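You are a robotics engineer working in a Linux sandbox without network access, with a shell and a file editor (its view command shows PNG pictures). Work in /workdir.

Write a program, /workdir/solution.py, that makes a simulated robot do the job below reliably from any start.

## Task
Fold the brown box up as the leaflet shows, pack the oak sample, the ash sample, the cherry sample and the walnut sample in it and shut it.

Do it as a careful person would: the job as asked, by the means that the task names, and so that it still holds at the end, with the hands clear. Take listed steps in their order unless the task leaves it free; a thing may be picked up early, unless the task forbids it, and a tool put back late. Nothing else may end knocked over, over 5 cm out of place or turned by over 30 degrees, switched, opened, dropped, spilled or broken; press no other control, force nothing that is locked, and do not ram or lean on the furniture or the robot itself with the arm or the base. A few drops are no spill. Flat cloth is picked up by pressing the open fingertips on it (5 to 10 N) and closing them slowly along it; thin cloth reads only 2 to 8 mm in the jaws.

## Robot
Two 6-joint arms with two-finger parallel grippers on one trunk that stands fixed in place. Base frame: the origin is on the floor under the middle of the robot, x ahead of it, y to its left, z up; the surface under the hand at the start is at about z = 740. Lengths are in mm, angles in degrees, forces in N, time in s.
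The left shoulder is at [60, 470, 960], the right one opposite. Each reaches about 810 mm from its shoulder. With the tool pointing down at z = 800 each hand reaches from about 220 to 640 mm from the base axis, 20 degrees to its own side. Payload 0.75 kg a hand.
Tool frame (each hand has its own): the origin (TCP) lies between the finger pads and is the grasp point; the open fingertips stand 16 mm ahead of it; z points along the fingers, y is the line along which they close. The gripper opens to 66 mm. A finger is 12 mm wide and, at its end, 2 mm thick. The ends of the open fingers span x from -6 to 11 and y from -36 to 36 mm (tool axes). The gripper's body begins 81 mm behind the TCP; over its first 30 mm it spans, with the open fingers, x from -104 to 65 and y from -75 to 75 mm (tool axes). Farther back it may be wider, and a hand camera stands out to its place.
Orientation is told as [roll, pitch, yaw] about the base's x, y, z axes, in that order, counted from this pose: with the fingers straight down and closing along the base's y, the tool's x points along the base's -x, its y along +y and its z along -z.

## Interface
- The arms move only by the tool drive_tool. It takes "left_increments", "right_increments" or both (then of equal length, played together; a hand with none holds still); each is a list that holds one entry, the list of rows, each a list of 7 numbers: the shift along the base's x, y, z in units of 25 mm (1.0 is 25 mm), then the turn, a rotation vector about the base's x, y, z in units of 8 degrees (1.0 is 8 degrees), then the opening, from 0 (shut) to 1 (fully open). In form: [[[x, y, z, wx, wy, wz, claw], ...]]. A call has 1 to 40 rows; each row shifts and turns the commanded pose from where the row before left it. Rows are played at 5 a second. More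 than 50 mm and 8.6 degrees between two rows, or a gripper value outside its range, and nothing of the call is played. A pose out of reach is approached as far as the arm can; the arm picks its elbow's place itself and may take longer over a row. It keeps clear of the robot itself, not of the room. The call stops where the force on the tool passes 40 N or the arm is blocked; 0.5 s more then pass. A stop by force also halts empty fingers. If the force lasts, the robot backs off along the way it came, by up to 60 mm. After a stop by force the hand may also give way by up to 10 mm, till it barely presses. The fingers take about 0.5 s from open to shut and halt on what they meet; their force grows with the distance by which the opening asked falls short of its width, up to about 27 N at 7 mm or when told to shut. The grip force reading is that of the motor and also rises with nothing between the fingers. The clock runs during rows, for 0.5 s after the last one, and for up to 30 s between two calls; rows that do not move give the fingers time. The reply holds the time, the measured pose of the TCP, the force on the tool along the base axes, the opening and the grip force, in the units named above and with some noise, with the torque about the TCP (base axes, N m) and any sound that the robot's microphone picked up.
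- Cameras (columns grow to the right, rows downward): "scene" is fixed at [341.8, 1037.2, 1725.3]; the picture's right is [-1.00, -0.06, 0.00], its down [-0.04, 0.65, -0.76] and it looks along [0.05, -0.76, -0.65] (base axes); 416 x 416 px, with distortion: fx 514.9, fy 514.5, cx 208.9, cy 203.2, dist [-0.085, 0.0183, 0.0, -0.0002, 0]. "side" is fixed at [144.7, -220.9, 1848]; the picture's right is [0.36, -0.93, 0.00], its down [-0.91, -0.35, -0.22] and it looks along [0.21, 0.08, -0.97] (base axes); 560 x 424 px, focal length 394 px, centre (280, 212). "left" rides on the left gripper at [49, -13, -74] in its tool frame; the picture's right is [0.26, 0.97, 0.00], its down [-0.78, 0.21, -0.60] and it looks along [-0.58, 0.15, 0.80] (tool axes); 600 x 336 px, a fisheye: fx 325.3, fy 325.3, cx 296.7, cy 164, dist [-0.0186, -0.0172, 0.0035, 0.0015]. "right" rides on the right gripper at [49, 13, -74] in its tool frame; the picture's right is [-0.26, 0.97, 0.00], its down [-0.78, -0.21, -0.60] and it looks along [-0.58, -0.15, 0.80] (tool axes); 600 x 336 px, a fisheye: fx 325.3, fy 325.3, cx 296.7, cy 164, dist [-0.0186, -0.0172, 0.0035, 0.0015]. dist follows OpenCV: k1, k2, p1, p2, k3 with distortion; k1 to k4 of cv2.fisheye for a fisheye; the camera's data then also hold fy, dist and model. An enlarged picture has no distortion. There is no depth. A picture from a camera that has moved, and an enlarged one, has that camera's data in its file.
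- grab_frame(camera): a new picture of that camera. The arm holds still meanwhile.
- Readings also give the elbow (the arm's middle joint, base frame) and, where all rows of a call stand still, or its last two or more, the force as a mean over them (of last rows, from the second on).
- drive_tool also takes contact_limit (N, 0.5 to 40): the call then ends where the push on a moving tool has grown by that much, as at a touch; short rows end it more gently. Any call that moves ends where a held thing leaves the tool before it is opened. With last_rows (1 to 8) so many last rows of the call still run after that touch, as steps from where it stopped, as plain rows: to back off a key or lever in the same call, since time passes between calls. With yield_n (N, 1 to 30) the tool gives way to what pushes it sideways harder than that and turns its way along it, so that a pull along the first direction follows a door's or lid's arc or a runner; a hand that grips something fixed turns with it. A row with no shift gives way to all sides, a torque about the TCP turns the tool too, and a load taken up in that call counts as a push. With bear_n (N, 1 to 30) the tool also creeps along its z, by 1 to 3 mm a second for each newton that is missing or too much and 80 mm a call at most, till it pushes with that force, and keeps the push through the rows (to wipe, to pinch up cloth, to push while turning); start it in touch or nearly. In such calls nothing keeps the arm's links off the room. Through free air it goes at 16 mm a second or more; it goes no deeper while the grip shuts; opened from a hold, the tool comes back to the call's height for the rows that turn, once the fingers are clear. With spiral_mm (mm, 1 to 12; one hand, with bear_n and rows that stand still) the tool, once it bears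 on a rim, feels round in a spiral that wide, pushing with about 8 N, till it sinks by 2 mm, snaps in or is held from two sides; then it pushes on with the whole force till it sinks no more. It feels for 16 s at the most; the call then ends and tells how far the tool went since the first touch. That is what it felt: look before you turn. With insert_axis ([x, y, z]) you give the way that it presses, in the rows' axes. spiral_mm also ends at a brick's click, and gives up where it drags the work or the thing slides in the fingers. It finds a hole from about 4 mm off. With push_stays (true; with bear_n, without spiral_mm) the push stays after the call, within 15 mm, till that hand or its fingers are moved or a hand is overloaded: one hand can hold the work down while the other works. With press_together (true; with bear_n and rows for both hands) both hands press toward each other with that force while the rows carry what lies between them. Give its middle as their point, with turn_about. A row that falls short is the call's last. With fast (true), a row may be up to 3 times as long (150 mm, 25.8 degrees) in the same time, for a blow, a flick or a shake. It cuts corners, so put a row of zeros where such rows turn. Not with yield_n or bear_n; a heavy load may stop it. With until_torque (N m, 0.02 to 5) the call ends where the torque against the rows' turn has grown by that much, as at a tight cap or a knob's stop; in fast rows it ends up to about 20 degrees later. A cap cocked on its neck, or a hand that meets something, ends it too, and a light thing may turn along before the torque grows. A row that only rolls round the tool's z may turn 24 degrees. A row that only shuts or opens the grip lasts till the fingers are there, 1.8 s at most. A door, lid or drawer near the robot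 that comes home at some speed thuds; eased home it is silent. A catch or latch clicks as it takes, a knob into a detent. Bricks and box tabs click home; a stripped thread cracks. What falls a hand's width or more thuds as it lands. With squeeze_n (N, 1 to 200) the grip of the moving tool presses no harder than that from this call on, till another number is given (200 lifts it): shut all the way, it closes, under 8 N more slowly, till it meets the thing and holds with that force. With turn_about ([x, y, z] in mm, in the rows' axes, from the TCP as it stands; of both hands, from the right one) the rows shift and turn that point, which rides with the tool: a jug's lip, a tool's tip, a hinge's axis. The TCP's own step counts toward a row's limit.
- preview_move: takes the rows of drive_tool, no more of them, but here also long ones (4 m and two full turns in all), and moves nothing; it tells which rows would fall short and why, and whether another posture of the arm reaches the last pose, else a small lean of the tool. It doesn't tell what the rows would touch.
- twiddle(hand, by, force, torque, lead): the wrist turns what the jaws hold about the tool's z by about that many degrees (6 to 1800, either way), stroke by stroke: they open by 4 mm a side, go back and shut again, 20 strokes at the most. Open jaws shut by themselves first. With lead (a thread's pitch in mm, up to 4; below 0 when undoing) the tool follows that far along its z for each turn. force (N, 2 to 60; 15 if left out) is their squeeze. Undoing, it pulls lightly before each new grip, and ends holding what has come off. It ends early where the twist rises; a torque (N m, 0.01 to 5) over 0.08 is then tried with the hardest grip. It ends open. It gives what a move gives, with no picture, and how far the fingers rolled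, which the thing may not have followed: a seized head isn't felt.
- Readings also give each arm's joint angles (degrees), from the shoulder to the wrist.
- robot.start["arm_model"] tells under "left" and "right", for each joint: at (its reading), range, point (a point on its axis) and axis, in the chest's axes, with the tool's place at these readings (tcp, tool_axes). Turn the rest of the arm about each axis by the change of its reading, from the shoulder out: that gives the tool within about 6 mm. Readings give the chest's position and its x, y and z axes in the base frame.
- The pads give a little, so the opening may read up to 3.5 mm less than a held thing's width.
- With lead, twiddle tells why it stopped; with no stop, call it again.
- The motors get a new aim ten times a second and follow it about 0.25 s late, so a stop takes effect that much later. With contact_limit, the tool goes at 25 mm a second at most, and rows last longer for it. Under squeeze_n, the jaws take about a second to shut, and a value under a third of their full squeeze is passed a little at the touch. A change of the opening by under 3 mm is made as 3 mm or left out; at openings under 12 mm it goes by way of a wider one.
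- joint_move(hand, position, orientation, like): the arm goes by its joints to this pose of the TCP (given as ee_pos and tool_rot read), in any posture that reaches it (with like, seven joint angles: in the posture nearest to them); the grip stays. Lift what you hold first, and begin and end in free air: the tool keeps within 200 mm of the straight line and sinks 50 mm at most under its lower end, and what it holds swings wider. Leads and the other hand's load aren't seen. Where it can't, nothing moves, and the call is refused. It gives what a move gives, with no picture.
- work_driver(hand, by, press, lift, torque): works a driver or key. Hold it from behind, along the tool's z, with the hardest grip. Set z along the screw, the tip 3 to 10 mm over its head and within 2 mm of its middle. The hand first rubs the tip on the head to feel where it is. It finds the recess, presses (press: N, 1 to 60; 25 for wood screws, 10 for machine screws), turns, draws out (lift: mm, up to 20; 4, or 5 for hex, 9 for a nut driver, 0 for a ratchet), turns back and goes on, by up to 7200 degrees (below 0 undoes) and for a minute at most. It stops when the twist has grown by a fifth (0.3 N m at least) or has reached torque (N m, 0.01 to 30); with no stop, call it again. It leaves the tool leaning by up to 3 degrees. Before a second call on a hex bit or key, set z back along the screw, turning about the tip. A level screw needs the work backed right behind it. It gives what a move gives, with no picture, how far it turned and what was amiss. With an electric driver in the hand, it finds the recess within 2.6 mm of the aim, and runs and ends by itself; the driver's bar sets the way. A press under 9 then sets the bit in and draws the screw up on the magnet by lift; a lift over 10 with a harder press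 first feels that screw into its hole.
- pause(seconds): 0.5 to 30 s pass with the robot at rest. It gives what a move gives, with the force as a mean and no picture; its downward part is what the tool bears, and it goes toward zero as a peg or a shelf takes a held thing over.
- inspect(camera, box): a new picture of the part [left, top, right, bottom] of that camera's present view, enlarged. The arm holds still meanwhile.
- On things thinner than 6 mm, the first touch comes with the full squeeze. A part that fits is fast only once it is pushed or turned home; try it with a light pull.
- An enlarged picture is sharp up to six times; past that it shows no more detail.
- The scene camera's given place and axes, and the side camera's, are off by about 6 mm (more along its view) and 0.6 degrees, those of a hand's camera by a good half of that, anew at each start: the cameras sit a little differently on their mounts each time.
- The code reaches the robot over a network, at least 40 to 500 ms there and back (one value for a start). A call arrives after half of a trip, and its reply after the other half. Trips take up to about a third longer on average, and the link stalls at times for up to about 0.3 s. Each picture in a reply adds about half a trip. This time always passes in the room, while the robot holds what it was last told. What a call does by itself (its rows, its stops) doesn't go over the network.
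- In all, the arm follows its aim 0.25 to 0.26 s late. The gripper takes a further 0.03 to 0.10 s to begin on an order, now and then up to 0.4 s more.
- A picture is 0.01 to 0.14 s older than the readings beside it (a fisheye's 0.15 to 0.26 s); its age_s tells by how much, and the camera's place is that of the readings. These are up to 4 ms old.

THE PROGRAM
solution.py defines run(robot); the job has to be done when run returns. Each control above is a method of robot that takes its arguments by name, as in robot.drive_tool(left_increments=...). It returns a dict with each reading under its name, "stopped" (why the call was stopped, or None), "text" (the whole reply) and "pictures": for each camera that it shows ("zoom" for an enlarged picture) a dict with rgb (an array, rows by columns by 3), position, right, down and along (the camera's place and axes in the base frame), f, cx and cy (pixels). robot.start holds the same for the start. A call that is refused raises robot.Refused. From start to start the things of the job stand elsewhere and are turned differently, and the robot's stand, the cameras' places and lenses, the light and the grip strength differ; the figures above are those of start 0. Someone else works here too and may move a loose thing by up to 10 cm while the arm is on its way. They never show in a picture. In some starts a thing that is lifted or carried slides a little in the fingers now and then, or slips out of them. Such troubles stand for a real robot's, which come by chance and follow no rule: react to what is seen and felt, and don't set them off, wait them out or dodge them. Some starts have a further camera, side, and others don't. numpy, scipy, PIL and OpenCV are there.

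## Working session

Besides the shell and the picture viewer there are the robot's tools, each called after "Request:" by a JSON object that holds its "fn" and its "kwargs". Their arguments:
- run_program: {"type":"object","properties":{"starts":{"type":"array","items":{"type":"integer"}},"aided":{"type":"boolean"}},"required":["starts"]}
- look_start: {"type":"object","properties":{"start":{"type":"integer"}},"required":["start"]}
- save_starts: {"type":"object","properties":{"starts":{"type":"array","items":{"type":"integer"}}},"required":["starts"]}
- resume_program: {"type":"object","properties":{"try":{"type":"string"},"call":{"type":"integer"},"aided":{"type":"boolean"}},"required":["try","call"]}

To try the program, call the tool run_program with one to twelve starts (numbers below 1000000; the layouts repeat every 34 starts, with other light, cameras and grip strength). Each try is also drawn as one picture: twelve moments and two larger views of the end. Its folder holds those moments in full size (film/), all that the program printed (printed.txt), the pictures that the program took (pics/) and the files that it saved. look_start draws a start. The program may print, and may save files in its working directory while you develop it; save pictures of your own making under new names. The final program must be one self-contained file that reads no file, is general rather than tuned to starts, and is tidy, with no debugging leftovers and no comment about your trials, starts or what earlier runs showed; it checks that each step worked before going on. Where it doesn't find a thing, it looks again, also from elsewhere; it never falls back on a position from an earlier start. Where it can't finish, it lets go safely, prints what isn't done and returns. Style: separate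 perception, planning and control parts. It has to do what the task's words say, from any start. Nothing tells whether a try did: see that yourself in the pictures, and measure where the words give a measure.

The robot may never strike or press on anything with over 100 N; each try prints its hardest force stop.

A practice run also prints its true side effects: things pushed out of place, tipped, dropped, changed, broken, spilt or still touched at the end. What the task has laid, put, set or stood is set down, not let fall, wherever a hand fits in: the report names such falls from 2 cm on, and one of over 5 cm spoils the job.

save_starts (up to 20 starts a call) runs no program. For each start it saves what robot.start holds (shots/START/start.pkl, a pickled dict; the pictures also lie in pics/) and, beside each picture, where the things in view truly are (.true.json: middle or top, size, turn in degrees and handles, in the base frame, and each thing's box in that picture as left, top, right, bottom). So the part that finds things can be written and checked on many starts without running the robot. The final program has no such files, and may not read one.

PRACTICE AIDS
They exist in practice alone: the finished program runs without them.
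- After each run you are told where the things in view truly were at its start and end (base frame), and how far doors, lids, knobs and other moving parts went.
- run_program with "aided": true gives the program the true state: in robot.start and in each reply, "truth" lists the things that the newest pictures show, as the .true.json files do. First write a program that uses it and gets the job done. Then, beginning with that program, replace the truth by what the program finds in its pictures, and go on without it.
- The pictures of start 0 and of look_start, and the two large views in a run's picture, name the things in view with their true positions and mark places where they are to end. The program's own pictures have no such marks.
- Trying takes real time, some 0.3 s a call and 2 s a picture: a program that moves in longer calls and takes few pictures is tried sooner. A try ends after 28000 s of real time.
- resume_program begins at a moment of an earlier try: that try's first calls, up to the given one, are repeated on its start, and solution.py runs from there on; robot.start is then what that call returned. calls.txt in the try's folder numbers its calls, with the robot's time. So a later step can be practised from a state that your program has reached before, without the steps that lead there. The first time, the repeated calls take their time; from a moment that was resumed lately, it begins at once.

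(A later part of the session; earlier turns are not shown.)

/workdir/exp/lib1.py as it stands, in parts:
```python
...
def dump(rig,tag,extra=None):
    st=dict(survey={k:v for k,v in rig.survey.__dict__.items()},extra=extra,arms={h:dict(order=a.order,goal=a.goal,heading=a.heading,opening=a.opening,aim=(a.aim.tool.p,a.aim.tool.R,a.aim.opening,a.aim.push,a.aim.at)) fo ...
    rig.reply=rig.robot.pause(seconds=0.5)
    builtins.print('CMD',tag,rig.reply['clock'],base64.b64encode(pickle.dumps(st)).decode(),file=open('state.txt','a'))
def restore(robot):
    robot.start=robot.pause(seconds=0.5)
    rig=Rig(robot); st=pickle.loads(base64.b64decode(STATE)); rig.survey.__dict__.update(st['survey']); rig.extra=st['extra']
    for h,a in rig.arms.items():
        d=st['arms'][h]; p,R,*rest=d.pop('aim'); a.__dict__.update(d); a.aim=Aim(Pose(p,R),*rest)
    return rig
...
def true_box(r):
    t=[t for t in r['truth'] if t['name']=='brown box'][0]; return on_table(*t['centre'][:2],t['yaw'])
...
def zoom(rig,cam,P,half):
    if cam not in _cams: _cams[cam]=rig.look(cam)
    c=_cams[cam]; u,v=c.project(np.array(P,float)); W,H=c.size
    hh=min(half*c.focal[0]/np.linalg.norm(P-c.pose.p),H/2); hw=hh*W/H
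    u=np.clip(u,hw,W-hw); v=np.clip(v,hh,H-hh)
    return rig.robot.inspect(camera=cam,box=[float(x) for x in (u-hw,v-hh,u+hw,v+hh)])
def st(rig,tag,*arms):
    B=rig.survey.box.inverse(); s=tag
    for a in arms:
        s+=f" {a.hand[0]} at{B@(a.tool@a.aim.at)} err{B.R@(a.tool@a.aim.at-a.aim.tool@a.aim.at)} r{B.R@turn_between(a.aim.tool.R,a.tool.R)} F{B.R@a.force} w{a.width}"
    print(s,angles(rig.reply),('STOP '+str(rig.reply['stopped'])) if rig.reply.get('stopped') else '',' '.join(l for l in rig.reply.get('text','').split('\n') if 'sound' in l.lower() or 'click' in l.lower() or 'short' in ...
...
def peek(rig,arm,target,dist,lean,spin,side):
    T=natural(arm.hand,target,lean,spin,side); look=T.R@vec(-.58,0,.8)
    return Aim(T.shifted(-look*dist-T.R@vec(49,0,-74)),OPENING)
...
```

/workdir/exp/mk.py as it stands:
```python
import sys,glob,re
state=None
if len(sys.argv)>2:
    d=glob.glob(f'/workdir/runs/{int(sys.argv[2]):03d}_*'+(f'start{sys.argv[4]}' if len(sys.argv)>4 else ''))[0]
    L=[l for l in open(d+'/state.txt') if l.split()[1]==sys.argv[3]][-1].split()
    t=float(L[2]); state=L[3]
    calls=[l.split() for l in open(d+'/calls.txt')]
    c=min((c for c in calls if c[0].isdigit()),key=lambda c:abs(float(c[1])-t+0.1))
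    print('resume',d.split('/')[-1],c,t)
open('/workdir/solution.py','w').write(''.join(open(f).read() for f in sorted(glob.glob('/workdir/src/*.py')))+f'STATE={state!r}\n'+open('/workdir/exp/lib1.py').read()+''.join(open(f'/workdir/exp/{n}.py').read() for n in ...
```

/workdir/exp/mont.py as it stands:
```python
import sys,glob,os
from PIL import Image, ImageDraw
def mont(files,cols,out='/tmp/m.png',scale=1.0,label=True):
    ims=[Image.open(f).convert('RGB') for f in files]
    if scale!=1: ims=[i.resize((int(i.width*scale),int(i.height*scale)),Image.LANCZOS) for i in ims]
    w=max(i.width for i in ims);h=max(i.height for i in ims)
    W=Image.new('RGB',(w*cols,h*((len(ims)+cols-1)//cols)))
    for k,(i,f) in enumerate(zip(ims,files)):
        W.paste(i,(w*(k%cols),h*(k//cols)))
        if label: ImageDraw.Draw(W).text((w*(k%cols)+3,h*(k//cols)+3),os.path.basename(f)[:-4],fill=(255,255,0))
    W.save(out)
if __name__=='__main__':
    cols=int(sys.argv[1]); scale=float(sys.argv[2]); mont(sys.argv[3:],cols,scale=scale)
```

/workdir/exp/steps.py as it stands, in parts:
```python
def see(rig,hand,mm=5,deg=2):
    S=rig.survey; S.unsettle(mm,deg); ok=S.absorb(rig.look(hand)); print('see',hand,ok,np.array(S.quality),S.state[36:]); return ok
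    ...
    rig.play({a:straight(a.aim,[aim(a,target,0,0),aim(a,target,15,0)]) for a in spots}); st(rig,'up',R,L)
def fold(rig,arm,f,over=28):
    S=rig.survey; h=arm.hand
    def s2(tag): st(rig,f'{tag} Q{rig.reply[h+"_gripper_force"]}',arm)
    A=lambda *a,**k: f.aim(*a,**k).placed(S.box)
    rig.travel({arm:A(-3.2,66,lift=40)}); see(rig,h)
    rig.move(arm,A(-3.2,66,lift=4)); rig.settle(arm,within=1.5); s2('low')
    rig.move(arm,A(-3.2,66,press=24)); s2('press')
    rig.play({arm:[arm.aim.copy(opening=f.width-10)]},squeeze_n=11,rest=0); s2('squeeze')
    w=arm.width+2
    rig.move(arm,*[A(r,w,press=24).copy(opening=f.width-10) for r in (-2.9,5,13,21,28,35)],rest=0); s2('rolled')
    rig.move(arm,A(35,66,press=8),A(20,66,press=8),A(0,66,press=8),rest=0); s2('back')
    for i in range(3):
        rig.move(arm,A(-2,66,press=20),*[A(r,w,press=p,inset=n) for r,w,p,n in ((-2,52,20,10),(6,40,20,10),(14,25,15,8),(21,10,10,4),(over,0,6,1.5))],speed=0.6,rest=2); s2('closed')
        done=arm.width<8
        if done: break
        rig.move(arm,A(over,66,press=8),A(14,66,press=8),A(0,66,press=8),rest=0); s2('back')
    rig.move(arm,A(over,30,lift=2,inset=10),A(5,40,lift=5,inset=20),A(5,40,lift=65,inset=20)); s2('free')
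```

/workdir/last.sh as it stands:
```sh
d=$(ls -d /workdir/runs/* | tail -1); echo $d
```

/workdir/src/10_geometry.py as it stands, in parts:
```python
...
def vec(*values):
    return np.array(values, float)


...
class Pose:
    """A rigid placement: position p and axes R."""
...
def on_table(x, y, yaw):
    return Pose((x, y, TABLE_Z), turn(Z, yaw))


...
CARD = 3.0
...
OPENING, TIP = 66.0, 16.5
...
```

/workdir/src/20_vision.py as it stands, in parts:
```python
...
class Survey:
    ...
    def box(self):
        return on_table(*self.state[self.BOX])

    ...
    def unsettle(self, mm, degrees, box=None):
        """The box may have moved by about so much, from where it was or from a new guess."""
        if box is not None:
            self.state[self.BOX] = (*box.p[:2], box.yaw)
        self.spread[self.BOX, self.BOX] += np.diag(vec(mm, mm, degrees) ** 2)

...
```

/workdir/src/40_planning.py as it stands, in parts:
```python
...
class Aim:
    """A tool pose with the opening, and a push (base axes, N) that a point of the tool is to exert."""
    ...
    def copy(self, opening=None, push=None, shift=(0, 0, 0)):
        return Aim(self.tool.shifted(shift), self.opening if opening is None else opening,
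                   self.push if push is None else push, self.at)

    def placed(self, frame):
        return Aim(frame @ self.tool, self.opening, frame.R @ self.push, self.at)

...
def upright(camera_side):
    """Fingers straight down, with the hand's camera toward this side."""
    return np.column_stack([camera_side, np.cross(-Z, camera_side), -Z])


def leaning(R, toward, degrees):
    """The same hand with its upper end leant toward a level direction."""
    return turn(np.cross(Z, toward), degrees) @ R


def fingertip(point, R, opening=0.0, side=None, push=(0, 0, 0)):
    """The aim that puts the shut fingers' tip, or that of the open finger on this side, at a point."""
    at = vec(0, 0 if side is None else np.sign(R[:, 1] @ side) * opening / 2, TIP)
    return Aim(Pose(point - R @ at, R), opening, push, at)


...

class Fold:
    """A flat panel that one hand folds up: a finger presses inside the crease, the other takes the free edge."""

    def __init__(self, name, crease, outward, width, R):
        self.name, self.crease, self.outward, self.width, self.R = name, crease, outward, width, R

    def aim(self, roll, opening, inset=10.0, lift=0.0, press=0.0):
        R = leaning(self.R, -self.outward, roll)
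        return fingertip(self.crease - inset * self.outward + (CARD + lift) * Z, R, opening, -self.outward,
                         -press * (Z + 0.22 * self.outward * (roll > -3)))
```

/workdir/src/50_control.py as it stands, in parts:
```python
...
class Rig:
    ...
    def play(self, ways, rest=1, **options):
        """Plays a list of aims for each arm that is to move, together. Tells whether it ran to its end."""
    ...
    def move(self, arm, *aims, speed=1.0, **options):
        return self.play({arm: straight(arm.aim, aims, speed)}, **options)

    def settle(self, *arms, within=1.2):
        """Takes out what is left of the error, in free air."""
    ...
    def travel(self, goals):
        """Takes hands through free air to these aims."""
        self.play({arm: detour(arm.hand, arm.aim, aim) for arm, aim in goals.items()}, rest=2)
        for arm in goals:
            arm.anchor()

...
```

```bash
cd /workdir; cat > exp/e13.py <<'EOF'
def hold(rig,arm,spot,lean,toward,press=18,opening=50):
    S=rig.survey
    R=leaning(upright(toward),toward,lean)
    A=lambda lift,p: Aim(Pose(spot+Z*(CARD+lift)-R@vec(5.5*np.sign(-R[2,0]),0,TIP),R),opening,-p*Z,vec(5.5*np.sign(-R[2,0]),0,TIP)).placed(S.box)
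    rig.travel({arm:A(25,0)}); rig.move(arm,A(2,0),A(0,press)); st(rig,'hold',arm)
def sweep_aim(crease,out,R,theta,h,width=50.5,push=0):
    d=out*math.cos(math.radians(theta))+Z*math.sin(math.radians(theta)); n=out*math.sin(math.radians(theta))-Z*math.cos(math.radians(theta))
    E=crease+Z*1.5+d*width+n*1.5
    t=min(theta,83.5); t=83.5 if theta<83.5 else theta
    u=out*math.cos(math.radians(t))+Z*math.sin(math.radians(t))
    return fingertip(E-h*u,R,66,out,push=-n*push)
def run(robot):
    rig=restore(robot); S=rig.survey; L,R=rig.arms['left'],rig.arms['right']
    S.unsettle(1,0.5,true_box(robot.pause(seconds=.5)) if 0 else on_table(399,-33,2)); S.angles={'side+':19,'side-':22}
    rig.travel({R:peek(rig,R,S.box@vec(0,-60,0),280,0,0,0)}); see(rig,'right',5,2)
    hold(rig,L,vec(0,60,0),35,Y)
    Rr=leaning(upright(-Y),-Y,15); C=vec(86.5,-35,0)
    A=lambda th,h=12,push=0,w=50.5: sweep_aim(C,X,Rr,th,h,w,push).placed(S.box)
    rig.travel({R:A(19,12,w=58).copy(shift=Z*20)}); rig.move(R,A(19,14,w=58)); rig.settle(R); st(rig,'low',R,L)
    last=19
    for top in (60,90,110,130,150):
        ths=np.arange(last,top+.1,5)
        rig.move(R,*[A(t,13,3,49) for t in ths],speed=.6); st(rig,f'swept {top}',R,L)
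        back=max(19,top-75)
        rig.move(R,*[A(t,13,0,49) for t in np.arange(top,back-.1,-5)],A(back,13,0,56),speed=.8); st(rig,f'back',R)
        robot.pause(seconds=3); rig.reply=robot.pause(seconds=.5); st(rig,'later')
        last=back
        if top==110: dump(rig,'s110')
    zoom(rig,'scene',S.box@vec(0,0,0),180)
EOF
python3 exp/mk.py steps+e13 19 side-1
```

```text
resume 019_start0 ['58', '143.9', 's', 'pause'] 143.9
```

Request:
{"fn": "resume_program", "kwargs": {"try": "019_start0", "call": 58, "aided": true}}

```text
start 0: the program ran to its end; ended at 217 s after 32 calls; force stops 0; side effects: sample box is still touched; sample box right side is still touched; picture: runs/020_start0/film.png
truly, at the start (base frame, mm): brown box middle [342.0, -49.0, 741.0], turned 9.0 degrees; oak sample middle [439.0, 334.0, 750.0], turned 92.0 degrees; brown box inside top [342.0, -47.0, 743.0], turned 9.0 degrees; ash sample middle [270.0, -350.0, 750.0], turned 50.0 degrees; cherry sample middle [660.0, 392.0, 750.0], turned 11.0 degrees; walnut sample middle [548.0, -415.0, 750.0], turned -151.0 degrees; brown box right lid wing middle [407.0, 195.0, 741.0], turned to 0.0 degrees (shut 90.0, open 0.0); brown box right back ear middle [435.0, 83.0, 741.0], turned to 0.0 degrees (shut 90.0, open 0.0); brown box lid middle [308.0, 177.0, 741.0], turned to 0.0 degrees (shut 90.0, open 0.0); brown box back wall middle [325.0, 66.0, 741.0], turned to -0.0 degrees (shut 90.0, open 0.0); brown box inner wall middle [369.0, -220.0, 741.0], turned to 0.0 degrees (shut 90.0, open 0.0); brown box wall top middle [365.0, -192.0, 741.0], turned to -0.0 degrees (shut 90.0, open 0.0); brown box front wall middle [360.0, -164.0, 741.0], turned to -0.0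 degrees (shut 90.0, open 0.0); brown box right front ear middle [471.0, -148.0, 741.0], turned to -0.0 degrees (shut 90.0, open 0.0); brown box lid flap middle [291.0, 282.0, 741.0], turned to 0.0 degrees (shut 90.0, open 0.0); brown box right side middle [453.0, -32.0, 741.0], turned to 0.0 degrees (shut 90.0, open 0.0)
truly, at the end (base frame, mm): brown box middle [404.0, -36.0, 741.0], turned 2.0 degrees; oak sample middle [467.0, 351.0, 750.0], turned 127.0 degrees; brown box inside top [404.0, -34.0, 743.0], turned 2.0 degrees; ash sample middle [270.0, -350.0, 750.0], turned 50.0 degrees; cherry sample middle [660.0, 392.0, 750.0], turned 11.0 degrees; walnut sample middle [548.0, -415.0, 750.0], turned -151.0 degrees; brown box back wall middle [400.0, 81.0, 742.0], turned to 0.4 degrees (shut 90.0, open 0.0); brown box right side middle [499.0, -33.0, 765.0], turned to 69.0 degrees (shut 90.0, open 0.0); brown box right front ear middle [502.0, -150.0, 765.0], turned to 0.0 degrees (shut 90.0, open 0.0); brown box right back ear middle [496.0, 83.0, 765.0], turned to -0.0 degrees (shut 90.0, open 0.0); brown box left back ear middle [291.0, 78.0, 751.0], turned to 0.1 degrees (shut 90.0, open 0.0); brown box front wall middle [407.0, -152.0, 742.0], turned to 0.1 degrees (shut 90.0, open 0.0); brown box left side middle [294.0, -39.0, 751.0], turned to 22.4 degrees (shut 90.0, open 0.0); brown box wall top middle [408.0, -181.0, 742.0], turned to -0.0 degrees (shut 90.0, open 0.0); brown box lid middle [397.0, 193.0, 742.0], turned to -0.4 degrees (shut 90.0, open 0.0); brown box inner wall middle [408.0, -209.0, 742.0], turned to -0.0 degrees (shut 90.0, open 0.0)
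truly, parts that move: brown box right lid wing turns from 90 (shut) to 0 (open) degrees: 0 at the start, 0 to 0.2 on the way, 0.2 at the end; brown box right back ear turns from 90 (shut) to 0 (open) degrees: 0 at the start, 0 to 0 on the way, -0 at the end; brown box lid turns from 90 (shut) to 0 (open) degrees: 0 at the start, -0.4 to 0 on the way, -0.4 at the end; brown box back wall turns from 90 (shut) to 0 (open) degrees: -0 at the start, -0 to 0.4 on the way, 0.4 at the end; brown box inner wall turns from 90 (shut) to 0 (open) degrees: 0 at the start, 0 to 0 on the way, -0 at the end; brown box wall top turns from 90 (shut) to 0 (open) degrees: -0 at the start, -0 to -0 on the way, -0 at the end; brown box front wall turns from 90 (shut) to 0 (open) degrees: -0 at the start, -0 to 0.3 on the way, 0.1 at the end; brown box right front ear turns from 90 (shut) to 0 (open) degrees: -0 at the start, -0 to -0 on the way, 0 at the end
```

```bash
cd /workdir; cut -c1-260 $(./last.sh)/out.txt
```

```text
see right True [187.  368.    0.1   0.6] [399.9 -33.3   2.2]
hold l at[ 1.4 59.9  2.9] err[ 1.4 -0.1 -0.1] r[-0.1  0.2  0.3] F[-5.3  7.4 26.7] w49.0 rs=19 ls=22 box[405, -33, 741] 2/0  
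low r at[139.9 -34.1   4.7] err[-0.3  0.9 -0.4] r[-0.1 -0.1  0. ] F[2.3 2.1 0.6] w64.0 l at[ 1.5 59.6  2.9] err[ 1.5 -0.4 -0.1] r[-0.2  0.2  0.2] F[-6.4  6.8 26.6] w49.0 rs=19 ls=22 box[405, -33, 741] 2/0  
swept 60 r at[111.9 -30.4  33.2] err[0.3 4.6 3.4] r[ 0.1 -0.7  0.4] F[10.8  4.3 -2.1] w65.0 l at[ 1.5 59.4  3. ] err[ 1.5 -0.6  0. ] r[-0.2  0.2  0.2] F[-5.   6.2 26.3] w49.0 rs=59 ls=22 box[405, -34, 741] 2/0  
back r at[138.4 -34.    6.5] err[-0.1  1.   1.1] r[-0.1 -0.1 -0. ] F[-7.9 -5.2  1.6] w64.0 rs=28 ls=22 box[405, -34, 741] 2/0  
later rs=28 ls=22 box[405, -34, 741] 2/0  
swept 90 r at[ 84.4 -28.3  36.8] err[-4.2  6.7 -0.7] r[ 0.1 -0.3  0.5] F[ 8.6  4.3 -2.2] w65.0 l at[ 1.4 59.1  2.8] err[ 1.4 -0.9 -0.2] r[-0.2  0.2  0.1] F[-4.4  4.9 26.5] w49.0 rs=93 ls=22 box[405, -34, 741] 2/0  
back r at[138.1 -35.4   5.5] err[-0.4 -0.4  0.1] r[-0.2 -0.   0.1] F[-5.  -3.5  1.7] w64.0 rs=46 ls=22 box[405, -34, 741] 2/0  
later rs=46 ls=22 box[405, -34, 741] 2/0  
swept 110 r at[ 74.6 -31.1  35. ] err[-1.6  3.9 -1. ] r[ 0.  -0.4  0.3] F[11.2  5.9 -2.6] w65.0 l at[ 1.4 58.5  2.9] err[ 1.4 -1.5 -0.1] r[-0.2 -0.  -0. ] F[-3.1  4.  25.2] w48.9 rs=108 ls=22 box[404, -35, 741] 2/0  
back r at[131.6 -33.6  20.2] err[-0.2  1.4  0.8] r[-0.  -0.1  0.2] F[-8.  -5.3  1.3] w64.0 rs=54 ls=22 box[404, -35, 741] 2/0  
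later rs=54 ls=22 box[404, -35, 741] 2/0  
swept 130 r at[ 68.  -34.1  33.1] err[3.5 0.9 3.1] r[ 0.7 -0.6 -0.5] F[10.9  5.8  1.2] w64.8 l at[ 1.1 57.8  3. ] err[ 1.1 -2.2  0. ] r[-0.3 -0.1 -0.1] F[-3.6  3.4 25. ] w48.9 rs=119 ls=22 box[404, -35, 741] 2/0  
back r at[117.8 -34.3  33.8] err[-0.6  0.7  0.2] r[-0.1 -0.1  0.4] F[-5.7 -5.1  1. ] w64.0 rs=61 ls=22 box[404, -35, 741] 2/0  
later rs=61 ls=22 box[404, -35, 741] 2/0  
swept 150 r at[ 64.3 -35.3  28.3] err[ 8.2 -0.3  7.5] r[ 1.  -1.1 -1.1] F[ 6.9 -1.3  4.7] w64.5 l at[ 1.2 57.6  2.9] err[ 1.2 -2.4 -0.1] r[-0.3 -0.1 -0.2] F[-3.2  4.1 24.6] w48.9 rs=128 ls=22 box[404, -35, 741] 2/0  
back r at[102.8 -34.   45.3] err[1.8 1.  3. ] r[ 0.  -0.6  0.2] F[ 0.1  0.8 -0.8] w64.0 rs=70 ls=22 box[404, -35, 741] 2/0  
later rs=69 ls=22 box[404, -35, 741] 2/0  
```

```bash
cd /workdir; python3 - <<'EOF'
s=open('exp/e13.py').read()
i=s.index('def run')
open('exp/steps.py','a').write(s[:i])
EOF
cat > exp/e14.py <<'EOF'
def run(robot):
    rig=restore(robot); S=rig.survey; L,R=rig.arms['left'],rig.arms['right']
    Rr=leaning(upright(-Y),-Y,15); C=vec(86.5,-35,0)
    A=lambda th,h=12,push=0,w=50.5: sweep_aim(C,X,Rr,th,h,w,push).placed(S.box)
    last=40
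    for top,F in ((135,6),(150,8),(165,10),(165,16)):
        ths=np.arange(last,top+.1,5)
        rig.move(R,*[A(t,10,F*t/top,49) for t in ths],speed=.8); st(rig,f'swept {top}',R)
        if top==165 and F==10: zoom(rig,'scene',S.box@vec(0,0,0),150)
        back=60
        rig.move(R,*[A(t,10,F*max(0,t-90)/top,49) for t in np.arange(top,back-.1,-5)],speed=1); st(rig,f'back',R)
        last=back
    rig.reply=robot.pause(seconds=15); st(rig,'later')
    zoom(rig,'scene',S.box@vec(0,0,0),150)
EOF
python3 exp/mk.py steps+e14 20 s110
```

```text
resume 020_start0 ['80', '195.6', 's', 'pause'] 195.6
```

Request:
{"fn": "resume_program", "kwargs": {"try": "020_start0", "call": 80, "aided": true}}

```text
start 0: the program ran to its end; ended at 234 s after 13 calls; force stops 0; side effects: sample box is still touched; picture: runs/021_start0/film.png
truly, at the start (base frame, mm): brown box middle [342.0, -49.0, 741.0], turned 9.0 degrees; oak sample middle [439.0, 334.0, 750.0], turned 92.0 degrees; brown box inside top [342.0, -47.0, 743.0], turned 9.0 degrees; ash sample middle [270.0, -350.0, 750.0], turned 50.0 degrees; cherry sample middle [660.0, 392.0, 750.0], turned 11.0 degrees; walnut sample middle [548.0, -415.0, 750.0], turned -151.0 degrees; brown box right lid wing middle [407.0, 195.0, 741.0], turned to 0.0 degrees (shut 90.0, open 0.0); brown box right back ear middle [435.0, 83.0, 741.0], turned to 0.0 degrees (shut 90.0, open 0.0); brown box lid middle [308.0, 177.0, 741.0], turned to 0.0 degrees (shut 90.0, open 0.0); brown box back wall middle [325.0, 66.0, 741.0], turned to -0.0 degrees (shut 90.0, open 0.0); brown box inner wall middle [369.0, -220.0, 741.0], turned to 0.0 degrees (shut 90.0, open 0.0); brown box wall top middle [365.0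, -192.0, 741.0], turned to -0.0 degrees (shut 90.0, open 0.0); brown box front wall middle [360.0, -164.0, 741.0], turned to -0.0 degrees (shut 90.0, open 0.0); brown box right front ear middle [471.0, -148.0, 741.0], turned to -0.0 degrees (shut 90.0, open 0.0); brown box lid flap middle [291.0, 282.0, 741.0], turned to 0.0 degrees (shut 90.0, open 0.0); brown box right side middle [453.0, -32.0, 741.0], turned to 0.0 degrees (shut 90.0, open 0.0)
truly, at the end (base frame, mm): brown box middle [388.0, -44.0, 741.0], turned -2.0 degrees; oak sample middle [468.0, 351.0, 750.0], turned 129.0 degrees; brown box inside top [388.0, -42.0, 743.0], turned -2.0 degrees; ash sample middle [270.0, -350.0, 750.0], turned 50.0 degrees; cherry sample middle [660.0, 392.0, 750.0], turned 11.0 degrees; walnut sample middle [548.0, -415.0, 750.0], turned -151.0 degrees; brown box right side middle [480.0, -46.0, 766.0], turned to 77.9 degrees (shut 90.0, open 0.0); brown box back wall middle [391.0, 73.0, 742.0], turned to 0.5 degrees (shut 90.0, open 0.0); brown box right front ear middle [477.0, -164.0, 766.0], turned to -1.3 degrees (shut 90.0, open 0.0); brown box right back ear middle [484.0, 70.0, 766.0], turned to -1.4 degrees (shut 90.0, open 0.0); brown box left back ear middle [282.0, 76.0, 751.0], turned to 0.1 degrees (shut 90.0, open 0.0); brown box left side middle [278.0, -41.0, 751.0], turned to 22.4 degrees (shut 90.0, open 0.0); brown box front wall middle [385.0, -160.0, 742.0], turned to 0.7 degrees (shut 90.0, open 0.0); brown box lid middle [395.0, 184.0, 742.0], turned to -0.5 degrees (shut 90.0, open 0.0); brown box wall top middle [384.0, -189.0, 742.0], turned to -0.1 degrees (shut 90.0, open 0.0); brown box inner wall middle [383.0, -217.0, 742.0], turned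 to -0.0 degrees (shut 90.0, open 0.0)
truly, parts that move: brown box right lid wing turns from 90 (shut) to 0 (open) degrees: 0 at the start, 0 to 0 on the way, 0 at the end; brown box right back ear turns from 90 (shut) to 0 (open) degrees: 0 at the start, -10.5 to 0 on the way, -1.4 at the end; brown box lid turns from 90 (shut) to 0 (open) degrees: 0 at the start, -0.6 to 0 on the way, -0.5 at the end; brown box back wall turns from 90 (shut) to 0 (open) degrees: -0 at the start, -0 to 0.5 on the way, 0.5 at the end; brown box inner wall turns from 90 (shut) to 0 (open) degrees: 0 at the start, 0 to 0 on the way, -0 at the end; brown box wall top turns from 90 (shut) to 0 (open) degrees: -0 at the start, -0.1 to -0 on the way, -0.1 at the end; brown box front wall turns from 90 (shut) to 0 (open) degrees: -0 at the start, -0 to 0.7 on the way, 0.7 at the end; brown box right front ear turns from 90 (shut) to 0 (open) degrees: -0 at the start, -10.5 to -0 on the way, -1.3 at the end
```

```bash
cd /workdir; d=$(./last.sh); cut -c1-260 $d/out.txt; python3 exp/mont.py 2 0.6 $d/pics/*zoom.png
```

```text
swept 135 r at[ 61.  -36.7  30.8] err[ 1.  -1.7  0.7] r[ 0.1 -0.  -0.9] F[9.1 1.3 3.7] w64.5 rs=129 ls=22 box[403, -35, 741] 1/0  
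back r at[110.3 -35.3  32.9] err[-0.9 -0.3 -0.4] r[-0.3  0.2  0. ] F[-6.3 -4.2  2.7] w64.0 rs=66 ls=22 box[403, -35, 741] 1/0  
swept 150 r at[ 58.7 -37.9  24.4] err[ 5.2 -2.9  2.1] r[ 0.3 -0.4 -1.1] F[ 8.  -2.6  7. ] w65.2 rs=137 rbe=-4 rfe=-4 ls=22 box[402, -36, 741] 1/0  
back r at[111.  -34.9  33. ] err[-0.1  0.1 -0.3] r[-0.   0.   0.4] F[-5.  -4.7  1.2] w64.0 rs=72 ls=22 box[402, -36, 741] 1/0  
swept 165 r at[ 61.3 -38.9  18.8] err[12.1 -3.9  5.7] r[ 0.6 -1.2 -1.2] F[ 8.9 -1.2 17.6] w65.1 rs=139 rbe=-8 rfe=-8 ls=22 box[401, -37, 741] 1/0  
back r at[110.7 -35.2  33. ] err[-0.5 -0.2 -0.2] r[-0.3  0.   0.2] F[-6.1 -5.9  1.2] w64.0 rs=78 ls=22 box[401, -37, 741] 1/0  
swept 165 r at[ 58.9 -43.7   8.7] err[ 9.7 -8.7 -4.3] r[ 0.2  0.2 -2.6] F[17.2  5.  18.9] w65.0 rs=135 rbe=-1 rfe=-2 ls=22 box[388, -44, 741] -2/0  
back r at[111.1 -35.7  33.5] err[-0.  -0.7  0.2] r[-0.3 -0.3  0.2] F[-6.1 -4.8  0.6] w64.0 rs=78 rfe=-1 rbe=-1 ls=22 box[388, -44, 741] -2/0  
later rs=78 rfe=-1 rbe=-1 ls=22 box[388, -44, 741] -2/0  
```

View /tmp/m.png

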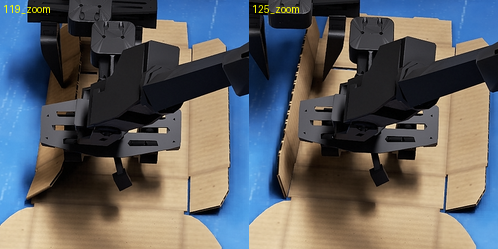

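```bash
cd /workdir; cat > exp/e14.py <<'EOF'
def run(robot):
    rig=restore(robot); S=rig.survey; L,R=rig.arms['left'],rig.arms['right']
    Rr=leaning(upright(-Y),-Y,15); C=vec(86.5,-35,0)
    A=lambda th,h=12,push=0,w=50.5: sweep_aim(C,X,Rr,th,h,w,push).placed(S.box)
    last=40
    for top,F,T in ((120,5,0),(120,5,5),(120,5,20),(138,7,0),(138,7,5),(138,7,20),(140,12,0),(140,12,10)):
        ths=np.arange(last,top+.1,2)[::-1][::3][::-1]
        rig.move(R,*[A(t,8,F*t/top,49) for t in ths],speed=1); st(rig,f'swept {top} {F} {T}',R)
        if T: rig.reply=robot.pause(seconds=T); st(rig,'held')
        back=60
        rig.move(R,*[A(t,8,F*max(0,t-90)/top,49) for t in np.arange(top,back-.1,-6)],speed=1.3); st(rig,f'back')
        last=back
EOF
python3 exp/mk.py steps+e14 20 s110
```

```text
resume 020_start0 ['80', '195.6', 's', 'pause'] 195.6
```

Request:
{"fn": "resume_program", "kwargs": {"try": "020_start0", "call": 80, "aided": true}}

```text
start 0: the program ran to its end; ended at 294 s after 22 calls; force stops 0; side effects: sample box is still touched; picture: runs/022_start0/film.png
truly, at the start (base frame, mm): brown box middle [342.0, -49.0, 741.0], turned 9.0 degrees; oak sample middle [439.0, 334.0, 750.0], turned 92.0 degrees; brown box inside top [342.0, -47.0, 743.0], turned 9.0 degrees; ash sample middle [270.0, -350.0, 750.0], turned 50.0 degrees; cherry sample middle [660.0, 392.0, 750.0], turned 11.0 degrees; walnut sample middle [548.0, -415.0, 750.0], turned -151.0 degrees; brown box right lid wing middle [407.0, 195.0, 741.0], turned to 0.0 degrees (shut 90.0, open 0.0); brown box right back ear middle [435.0, 83.0, 741.0], turned to 0.0 degrees (shut 90.0, open 0.0); brown box lid middle [308.0, 177.0, 741.0], turned to 0.0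 degrees (shut 90.0, open 0.0); brown box back wall middle [325.0, 66.0, 741.0], turned to -0.0 degrees (shut 90.0, open 0.0); brown box inner wall middle [369.0, -220.0, 741.0], turned to 0.0 degrees (shut 90.0, open 0.0); brown box wall top middle [365.0, -192.0, 741.0], turned to -0.0 degrees (shut 90.0, open 0.0); brown box front wall middle [360.0, -164.0, 741.0], turned to -0.0 degrees (shut 90.0, open 0.0); brown box right front ear middle [471.0, -148.0, 741.0], turned to -0.0 degrees (shut 90.0, open 0.0); brown box lid flap middle [291.0, 282.0, 741.0], turned to 0.0 degrees (shut 90.0, open 0.0); brown box right side middle [453.0, -32.0, 741.0], turned to 0.0 degrees (shut 90.0, open 0.0)
truly, at the end (base frame, mm): brown box middle [380.0, -48.0, 741.0], turned -3.0 degrees; oak sample middle [468.0, 351.0, 750.0], turned 128.0 degrees; brown box inside top [380.0, -46.0, 743.0], turned -3.0 degrees; ash sample middle [270.0, -350.0, 750.0], turned 50.0 degrees; cherry sample middle [660.0, 392.0, 750.0], turned 11.0 degrees; walnut sample middle [548.0, -415.0, 750.0], turned -151.0 degrees; brown box right side middle [471.0, -52.0, 766.0], turned to 78.2 degrees (shut 90.0, open 0.0); brown box back wall middle [386.0, 69.0, 742.0], turned to 0.7 degrees (shut 90.0, open 0.0); brown box right back ear middle [477.0, 64.0, 766.0], turned to -0.5 degrees (shut 90.0, open 0.0); brown box right front ear middle [465.0, -170.0, 766.0], turned to -0.1 degrees (shut 90.0, open 0.0); brown box left back ear middle [276.0, 74.0, 751.0], turned to 0.1 degrees (shut 90.0, open 0.0); brown box left side middle [270.0, -42.0, 751.0], turned to 22.4 degrees (shut 90.0, open 0.0); brown box front wall middle [374.0, -164.0, 742.0], turned to 1.0 degrees (shut 90.0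, open 0.0); brown box lid middle [391.0, 180.0, 742.0], turned to -0.8 degrees (shut 90.0, open 0.0); brown box wall top middle [372.0, -193.0, 742.0], turned to -0.1 degrees (shut 90.0, open 0.0); brown box right lid wing middle [493.0, 178.0, 742.0], turned to 0.3 degrees (shut 90.0, open 0.0)
truly, parts that move: brown box right lid wing turns from 90 (shut) to 0 (open) degrees: 0 at the start, 0 to 0.3 on the way, 0.3 at the end; brown box right back ear turns from 90 (shut) to 0 (open) degrees: 0 at the start, -0.5 to 0 on the way, -0.5 at the end; brown box lid turns from 90 (shut) to 0 (open) degrees: 0 at the start, -0.8 to 0 on the way, -0.8 at the end; brown box back wall turns from 90 (shut) to 0 (open) degrees: -0 at the start, -0 to 0.7 on the way, 0.7 at the end; brown box inner wall turns from 90 (shut) to 0 (open) degrees: 0 at the start, 0 to 0 on the way, -0 at the end; brown box wall top turns from 90 (shut) to 0 (open) degrees: -0 at the start, -0.1 to -0 on the way, -0.1 at the end; brown box front wall turns from 90 (shut) to 0 (open) degrees: -0 at the start, -0 to 1.1 on the way, 1 at the end; brown box right front ear turns from 90 (shut) to 0 (open) degrees: -0 at the start, -0.1 to -0 on the way, -0.1 at the end
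```

```bash
cd /workdir; d=$(./last.sh); cut -c1-260 $d/out.txt
```

```text
swept 120 5 0 r at[ 67.  -34.7  37.1] err[-0.3  0.3 -0.6] r[ 0.2 -0.2 -0.7] F[13.2  3.8  0.7] w64.6 rs=117 ls=22 box[404, -35, 741] 2/0  
back rs=60 ls=22 box[404, -35, 741] 2/0  
swept 120 5 5 r at[ 67.3 -34.1  36.9] err[-0.   0.9 -0.8] r[ 0.3  0.1 -0.6] F[12.1  1.7  1. ] w64.6 rs=116 ls=22 box[403, -36, 741] 1/0  
held rs=116 ls=22 box[403, -36, 741] 1/0  
back rs=67 ls=22 box[403, -36, 741] 1/0  
swept 120 5 20 r at[ 67.2 -35.1  35.1] err[-0.1 -0.1 -2.7] r[ 0.1  0.1 -0.9] F[12.9  3.1 -1. ] w64.6 rs=116 ls=22 box[403, -36, 741] 1/0  
held rs=117 ls=22 box[402, -37, 741] 1/0  
back rs=69 ls=22 box[402, -37, 741] 1/0  
swept 138 7 0 r at[ 57.2 -39.5  28.8] err[ 0.2 -4.5 -1.3] r[-0.2  0.4 -1.3] F[ 5.8 -0.9  2.4] w64.6 rs=132 ls=22 box[401, -37, 741] 1/0  
back rs=73 ls=22 box[401, -37, 741] 1/0  
swept 138 7 5 r at[ 57.8 -39.3  28.7] err[ 0.8 -4.3 -1.4] r[ 0.2  0.4 -1.4] F[8.7 2.5 2.2] w64.5 rs=131 ls=22 box[401, -37, 741] 0/0  
held rs=133 ls=22 box[400, -37, 741] 0/0  
back rs=78 ls=22 box[400, -37, 741] 0/0  
swept 138 7 20 r at[ 56.8 -39.7  28.5] err[-0.2 -4.7 -1.5] r[-0.   0.6 -1.2] F[ 8.7 -1.9  3.2] w64.6 rs=131 ls=22 box[400, -38, 741] 0/0  
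held rs=132 ls=22 box[399, -38, 741] 0/0  
back rs=78 ls=22 box[399, -38, 741] 0/0  
swept 140 12 0 r at[ 55.7 -32.5  30.2] err[-0.4  2.5  1.2] r[ 1.2  1.  -3.6] F[19.6  6.   7.1] w64.3 rs=111 ls=22 box[387, -44, 741] -2/0  
back rs=78 ls=22 box[387, -44, 741] -2/0  
swept 140 12 10 r at[ 52.2 -26.9  30.8] err[-3.9  8.1  1.8] r[ 1.2  1.1 -3. ] F[20.6  9.3  6.8] w64.3 rs=109 fw=1 ls=22 box[382, -47, 741] -3/0  
held rs=110 ls=22 box[380, -48, 741] -3/0  
back rs=78 ls=22 box[380, -48, 741] -3/0  
```

```bash
cd /workdir
python3 - <<'EOF'
s=open('src/40_planning.py').read()
i=s.index('class Fold')
s=s[:i]+'''def pressing(spot, toward, lean, lift=0.0, press=0.0):
    """Both fingertips on the card at a spot, the hand leaning out of the other's way."""
    R = leaning(upright(toward), toward, lean)
    at = vec(5.5, 0, TIP)
    return Aim(Pose(spot + (CARD + lift) * Z - R @ at, R), 50.0, -press * Z, at)


def crease_moment(angle, length):
    """What it takes, in N mm, to fold a crease of this length to an angle."""
    return 0.0216 * length * (0.45 * angle + 5)


class Fold:
    """The aims, in the box's frame, that raise a flat panel and fold it over."""

    INSET = 10.0

    def __init__(self, name, crease, outward, width, length, R):
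        self.name, self.crease, self.outward, self.R = name, crease, outward, R
        self.width, self.length = width, length
        self.span = min(OPENING, width + self.INSET + 6)

    def nip(self, roll, opening, lift=0.0, press=0.0):
        """One finger presses inside the crease; the other takes the free edge and rises as the hand rolls."""
        R = leaning(self.R, -self.outward, roll)
        return fingertip(self.crease - self.INSET * self.outward + (CARD + lift) * Z, R, opening, -self.outward,
                         -press * (Z + 0.22 * self.outward * (roll > -3)))

    def direction(self, angle):
        return self.outward * math.cos(math.radians(angle)) + Z * math.sin(math.radians(angle))

    def behind(self, angle, depth=10.0, gap=0.0, effort=1.0):
        """The outer finger lies behind the panel at this angle, its tip so deep below the free edge."""
        normal = self.direction(angle + 90)
        edge = self.crease + CARD / 2 * (Z - normal) + (self.width - 1.5 + gap) * self.direction(angle)
        push = effort * normal * crease_moment(angle, self.length) / (self.width - depth)
        return fingertip(edge - depth * self.direction(max(angle, 83.5)), self.R, OPENING, self.outward, push)
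'''
open('src/40_planning.py','w').write(s)
s=open('exp/steps.py').read()
s=s[:s.index('def fold(')]+'''def hold(rig,arm,spot,toward,lean=35,press=20):
    A=lambda *a: pressing(spot,toward,lean,*a).placed(rig.survey.box)
    rig.travel({arm:A(25,0)}); rig.move(arm,A(2,0),A(0,press)); st(rig,'hold',arm)
def nip(rig,arm,f):
    S=rig.survey; h=arm.hand
    def s2(tag): st(rig,f'{tag} Q{rig.reply[h+"_gripper_force"]}',arm)
    A=lambda *a,**k: f.nip(*a,**k).placed(S.box)
    rig.travel({arm:A(-3.2,f.span,lift=40)}); see(rig,h,3,1)
    rig.move(arm,A(-3.2,f.span,lift=4)); rig.settle(arm,within=1.5)
    rig.move(arm,A(-3.2,f.span,press=22)); s2('press')
    rig.play({arm:[arm.aim.copy(opening=f.width-10)]},squeeze_n=11,rest=0); s2('squeeze')
    w=arm.width+2
    rig.move(arm,*[A(r,w,press=22).copy(opening=f.width-10) for r in (-2.9,5,13,21,28,33)],rest=3); s2('rolled')
    rig.move(arm,A(33,66,press=6),A(15,66,press=6),A(0,66,press=3),A(0,66,lift=2),rest=0); s2('back')
def sweep(rig,arm,f,top,dwell=5,start=15,effort=1):
    S=rig.survey
    A=lambda *a,**k: f.behind(*a,**k).placed(S.box)
    d0=f.width*math.sin(math.radians(start))-3
    rig.move(arm,*([A(start,d0,gap=7,effort=0)] if start<30 else []),*[A(t,min(10,d0),effort=effort) for t in np.linspace(start,top,18)],rest=5*dwell); st(rig,f'swept {top}',arm)
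    back=0.6*top-12
    rig.move(arm,*[A(t,effort=max(0,t-back-15)/(top-back)) for t in np.linspace(top,back,8)],speed=1.3); st(rig,'released',arm)
def lift(rig,arm,by=60): rig.move(arm,arm.aim.copy(push=(0,0,0)),arm.aim.copy(push=(0,0,0),shift=by*Z),speed=1.5,rest=0)
'''
open('exp/steps.py','w').write(s)
EOF
cat > exp/e15.py <<'EOF'
def run(robot):
    rig=restore(robot); S=rig.survey; L,R=rig.arms['left'],rig.arms['right']
    S.angles={'side+':54,'side-':22}
    lift(rig,R); lift(rig,L)
    f=Fold('wing+',vec(82,255,0),X,42.2,161,leaning(upright(Y),Y,12))
    rig.travel({L:f.nip(0,60,lift=80).placed(S.box)})
    hold(rig,R,vec(0,160,0),-Y)
    nip(rig,L,f)
    sweep(rig,L,f,140)
    sweep(rig,L,f,160,start=75)
    sweep(rig,L,f,178,start=85)
    lift(rig,L)
    f=Fold('flap',vec(0,314.6,0),Y,41.6,155,upright(-X))
    nip(rig,L,f)
    sweep(rig,L,f,140)
    sweep(rig,L,f,178,start=75)
    lift(rig,L)
    zoom(rig,'scene',S.box@vec(0,200,0),200)
EOF
python3 exp/mk.py steps+e15 20 s110
```

```text
resume 020_start0 ['80', '195.6', 's', 'pause'] 195.6
```

Request:
{"fn": "resume_program", "kwargs": {"try": "020_start0", "call": 80, "aided": true}}

```text
start 0: the program ran to its end; ended at 293 s after 35 calls; force stops 1, the hardest at 45 N; side effects: sample box lid is still touched; picture: runs/023_start0/film.png
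truly, at the start (base frame, mm): brown box middle [342.0, -49.0, 741.0], turned 9.0 degrees; oak sample middle [439.0, 334.0, 750.0], turned 92.0 degrees; brown box inside top [342.0, -47.0, 743.0], turned 9.0 degrees; ash sample middle [270.0, -350.0, 750.0], turned 50.0 degrees; cherry sample middle [660.0, 392.0, 750.0], turned 11.0 degrees; walnut sample middle [548.0, -415.0, 750.0], turned -151.0 degrees; brown box right lid wing middle [407.0, 195.0, 741.0], turned to 0.0 degrees (shut 90.0, open 0.0); brown box right back ear middle [435.0, 83.0, 741.0], turned to 0.0 degrees (shut 90.0, open 0.0); brown box lid middle [308.0, 177.0, 741.0], turned to 0.0 degrees (shut 90.0, open 0.0); brown box back wall middle [325.0, 66.0, 741.0], turned to -0.0 degrees (shut 90.0, open 0.0); brown box inner wall middle [369.0, -220.0, 741.0], turned to 0.0 degrees (shut 90.0, open 0.0); brown box wall top middle [365.0, -192.0, 741.0], turned to -0.0 degrees (shut 90.0, open 0.0); brown box front wall middle [360.0, -164.0, 741.0], turned to -0.0 degrees (shut 90.0, open 0.0); brown box right front ear middle [471.0, -148.0, 741.0], turned to -0.0 degrees (shut 90.0, open 0.0); brown box lid flap middle [291.0, 282.0, 741.0], turned to 0.0 degrees (shut 90.0, open 0.0); brown box right side middle [453.0, -32.0, 741.0], turned to 0.0 degrees (shut 90.0, open 0.0)
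truly, at the end (base frame, mm): brown box middle [398.0, -55.0, 741.0], turned 4.0 degrees; oak sample middle [467.0, 350.0, 750.0], turned 126.0 degrees; brown box inside top [398.0, -53.0, 743.0], turned 4.0 degrees; ash sample middle [270.0, -350.0, 750.0], turned 50.0 degrees; cherry sample middle [660.0, 392.0, 750.0], turned 11.0 degrees; walnut sample middle [548.0, -415.0, 750.0], turned -151.0 degrees; brown box lid middle [383.0, 173.0, 741.0], turned to 0.0 degrees (shut 90.0, open 0.0); brown box back wall middle [390.0, 62.0, 741.0], turned to -0.0 degrees (shut 90.0, open 0.0); brown box lid flap middle [376.0, 279.0, 747.0], turned to 15.6 degrees (shut 90.0, open 0.0); brown box right lid wing middle [484.0, 183.0, 742.0], turned to 0.7 degrees (shut 90.0, open 0.0); brown box right back ear middle [491.0, 68.0, 762.0], turned to -0.0 degrees (shut 90.0, open 0.0); brown box left lid wing middle [281.0, 170.0, 742.0], turned to 0.7 degrees (shut 90.0, open 0.0); brown box left back ear middle [281.0, 54.0, 751.0], turned to 0.1 degrees (shut 90.0, open 0.0); brown box right side middle [499.0, -48.0, 762.0], turned to 53.5 degrees (shut 90.0, open 0.0); brown box left side middle [288.0, -62.0, 751.0], turned to 22.5 degrees (shut 90.0, open 0.0); brown box front wall middle [406.0, -171.0, 742.0], turned to 0.0 degrees (shut 90.0, open 0.0)
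truly, parts that move: brown box right lid wing turns from 90 (shut) to 0 (open) degrees: 0 at the start, 0 to 2 on the way, 0.7 at the end; brown box right back ear turns from 90 (shut) to 0 (open) degrees: 0 at the start, 0 to 0 on the way, -0 at the end; brown box lid turns from 90 (shut) to 0 (open) degrees: 0 at the start, -0.3 to 0.2 on the way, 0 at the end; brown box back wall turns from 90 (shut) to 0 (open) degrees: -0 at the start, -0.2 to 0.3 on the way, -0 at the end; brown box inner wall turns from 90 (shut) to 0 (open) degrees: 0 at the start, 0 to 0 on the way, -0 at the end; brown box wall top turns from 90 (shut) to 0 (open) degrees: -0 at the start, -0 to -0 on the way, 0 at the end; brown box front wall turns from 90 (shut) to 0 (open) degrees: -0 at the start, -0 to -0 on the way, 0 at the end; brown box right front ear turns from 90 (shut) to 0 (open) degrees: -0 at the start, -0 to -0 on the way, 0 at the end
```

```bash
cd /workdir; d=$(./last.sh); cut -c1-260 $d/out.txt
```

```text
hold r at[  6.7 154.6   1.1] err[ 6.7 -5.4 -1.9] r[ 0.1  0.6 -1.1] F[ 1.2  1.9 22.5] w52.0 rs=54 ls=22 box[404, -35, 742] 2/0  
see left True [108.  217.    0.1   0.9] [398.6 -33.6   1.7]
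press Q0.0 l at[ 72.1 256.1   2.7] err[ 0.1  1.1 -0.3] r[ 0.  -0.  -0.9] F[-6.9  3.7 31.2] w56.5 rs=54 ls=22 box[404, -35, 742] 2/0  
squeeze Q8.4 l at[ 74.8 256.4   2.3] err[ 2.8  1.4 -0.7] r[-0.1 -0.3 -1. ] F[-2.9  2.5 27.4] w50.5 rs=54 ls=22 box[404, -35, 742] 2/0  
STOPPED None ["left hand out of reach, approached as far as the arm can: row 10 (row 10: the arm can't take that pose from this posture; short by 3.0 mm and 2.0 degrees)"]
rolled Q0.1 l at[ 92.  256.7  10.1] err[0. 0. 0.] r[0. 0. 0.] F[ 5.6  1.4 16.7] w30.0 rlw=2 rs=54 ls=22 box[404, -35, 742] 2/0  left hand out of reach, approached as far as the arm can: row 10 (row 10: the arm can't take that pose from this posture; short by 3
back Q0.1 l at[ 71.5 254.9   2.5] err[-0.5 -0.1 -2.5] r[-0.5 -1.  -0.9] F[ 8.8 -1.2 14.8] w64.0 rlw=2 rs=54 ls=22 box[404, -35, 742] 2/0  
swept 140 l at[ 56.9 266.    3. ] err[ -0.9  11.  -20.7] r[-0.4  2.   4.3] F[24.1  1.2 10.4] w66.0 rs=54 ls=22 box[401, -30, 742] 4/0  
released l at[ 65.3 262.6   2.4] err[-29.6   7.6 -27.4] r[ 1.5  4.9 -0.6] F[-13.   10.6  19. ] w63.1 rs=54 ls=22 box[400, -32, 742] 2/0  
STOPPED stopped in row 8 (left hand): the force on the tool passed its limit at 45 N (the readings are from after the stop) (hand on the other arm); the commanded pose is now the measured one []
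swept 160 l at[ 28.4 262.3   4. ] err[0. 0. 0.] r[0. 0. 0.] F[-0.8  1.1  4.1] w65.4 rs=54 ls=22 box[400, -32, 742] 2/0 STOP stopped in row 8 (left hand): the force on the tool passed its limit at 45 N (the readings are from after the stop) (hand on the other a
released l at[ 92.  251.8  40.5] err[ 5.3 -3.2  8.6] r[-0.6 -1.3 -0.3] F[-2.   1.   1.2] w66.0 rs=54 ls=22 box[399, -31, 741] 2/0  
swept 178 l at[ 59.7 266.3   5.2] err[ 8.3 11.3  1.1] r[-0.6  0.1  3.1] F[6.6 2.2 5.9] w66.0 rs=54 ls=22 box[393, -27, 742] 3/0  
released l at[ 85.1 252.6  40.9] err[ 4.2 -2.4  8.7] r[-0.7 -0.8  0.1] F[-4.2  1.8  1.9] w66.0 rs=54 ls=22 box[392, -27, 742] 3/0  
see left True [46.  77.   0.2  4. ] [388.9 -28.6   3.4]
press Q0.1 l at[ -3.8 306.8   0.7] err[-3.8  2.2 -2.3] r[0.5 0.9 0.4] F[-1.4  1.9 28.5] w56.7 rs=54 ls=22 box[392, -27, 741] 3/0  
squeeze Q10.3 l at[ -4.1 304.7   0.7] err[-4.1  0.1 -2.3] r[0.3 0.8 0.5] F[ 0.3 -0.4 29.4] w49.0 rs=54 ls=22 box[392, -25, 742] 3/0  
STOPPED None ['left hand out of reach, approached as far as the arm can: row 11 (row 11: the arm would meet the other arm; short by 4.0 mm and 1.0 degrees)']
rolled Q5.7 l at[ -5.8 331.2  12.9] err[0. 0. 0.] r[0. 0. 0.] F[ 0.1  9.  17.3] w40.6 lf=39 rs=54 ls=22 box[393, -26, 742] 3/0  left hand out of reach, approached as far as the arm can: row 11 (row 11: the arm would meet the other arm; short by 4.0 mm and 1.0 
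back Q0.0 l at[ -5.  296.8   1.4] err[-5.  -7.8 -3.6] r[-1.  -0.8 -1. ] F[ 4.7 -1.7  0. ] w65.7 lf=16 rs=54 ls=22 box[394, -44, 742] 3/0  
swept 140 l at[-18.7 272.1  10.8] err[-18.7 -18.7 -12.6] r[-0.6  0.9 -2.8] F[-2.9  3.   1.1] w65.5 lf=16 rs=54 ls=22 box[397, -55, 742] 4/0  
released l at[-11.2 318.3  20.1] err[-11.2  -8.9  -9.1] r[-0.7  0.5 -1.2] F[ 3.8 -3.5 -1.8] w65.5 lf=16 rs=54 ls=22 box[397, -55, 742] 4/0  
swept 178 l at[-19.2 272.4   0.5] err[-19.2 -12.2  -3.5] r[-0.2  1.1 -2.2] F[-11.8   7.7  30.9] w66.0 lf=16 rs=54 ls=22 box[397, -55, 742] 4/0  
released l at[-11.7 305.1  22.2] err[-11.7  -8.5  -9.4] r[-0.7  0.7 -1.4] F[ 4.  -3.2 -2.7] w65.5 lf=16 rs=54 ls=22 box[398, -55, 741] 4/0  
```

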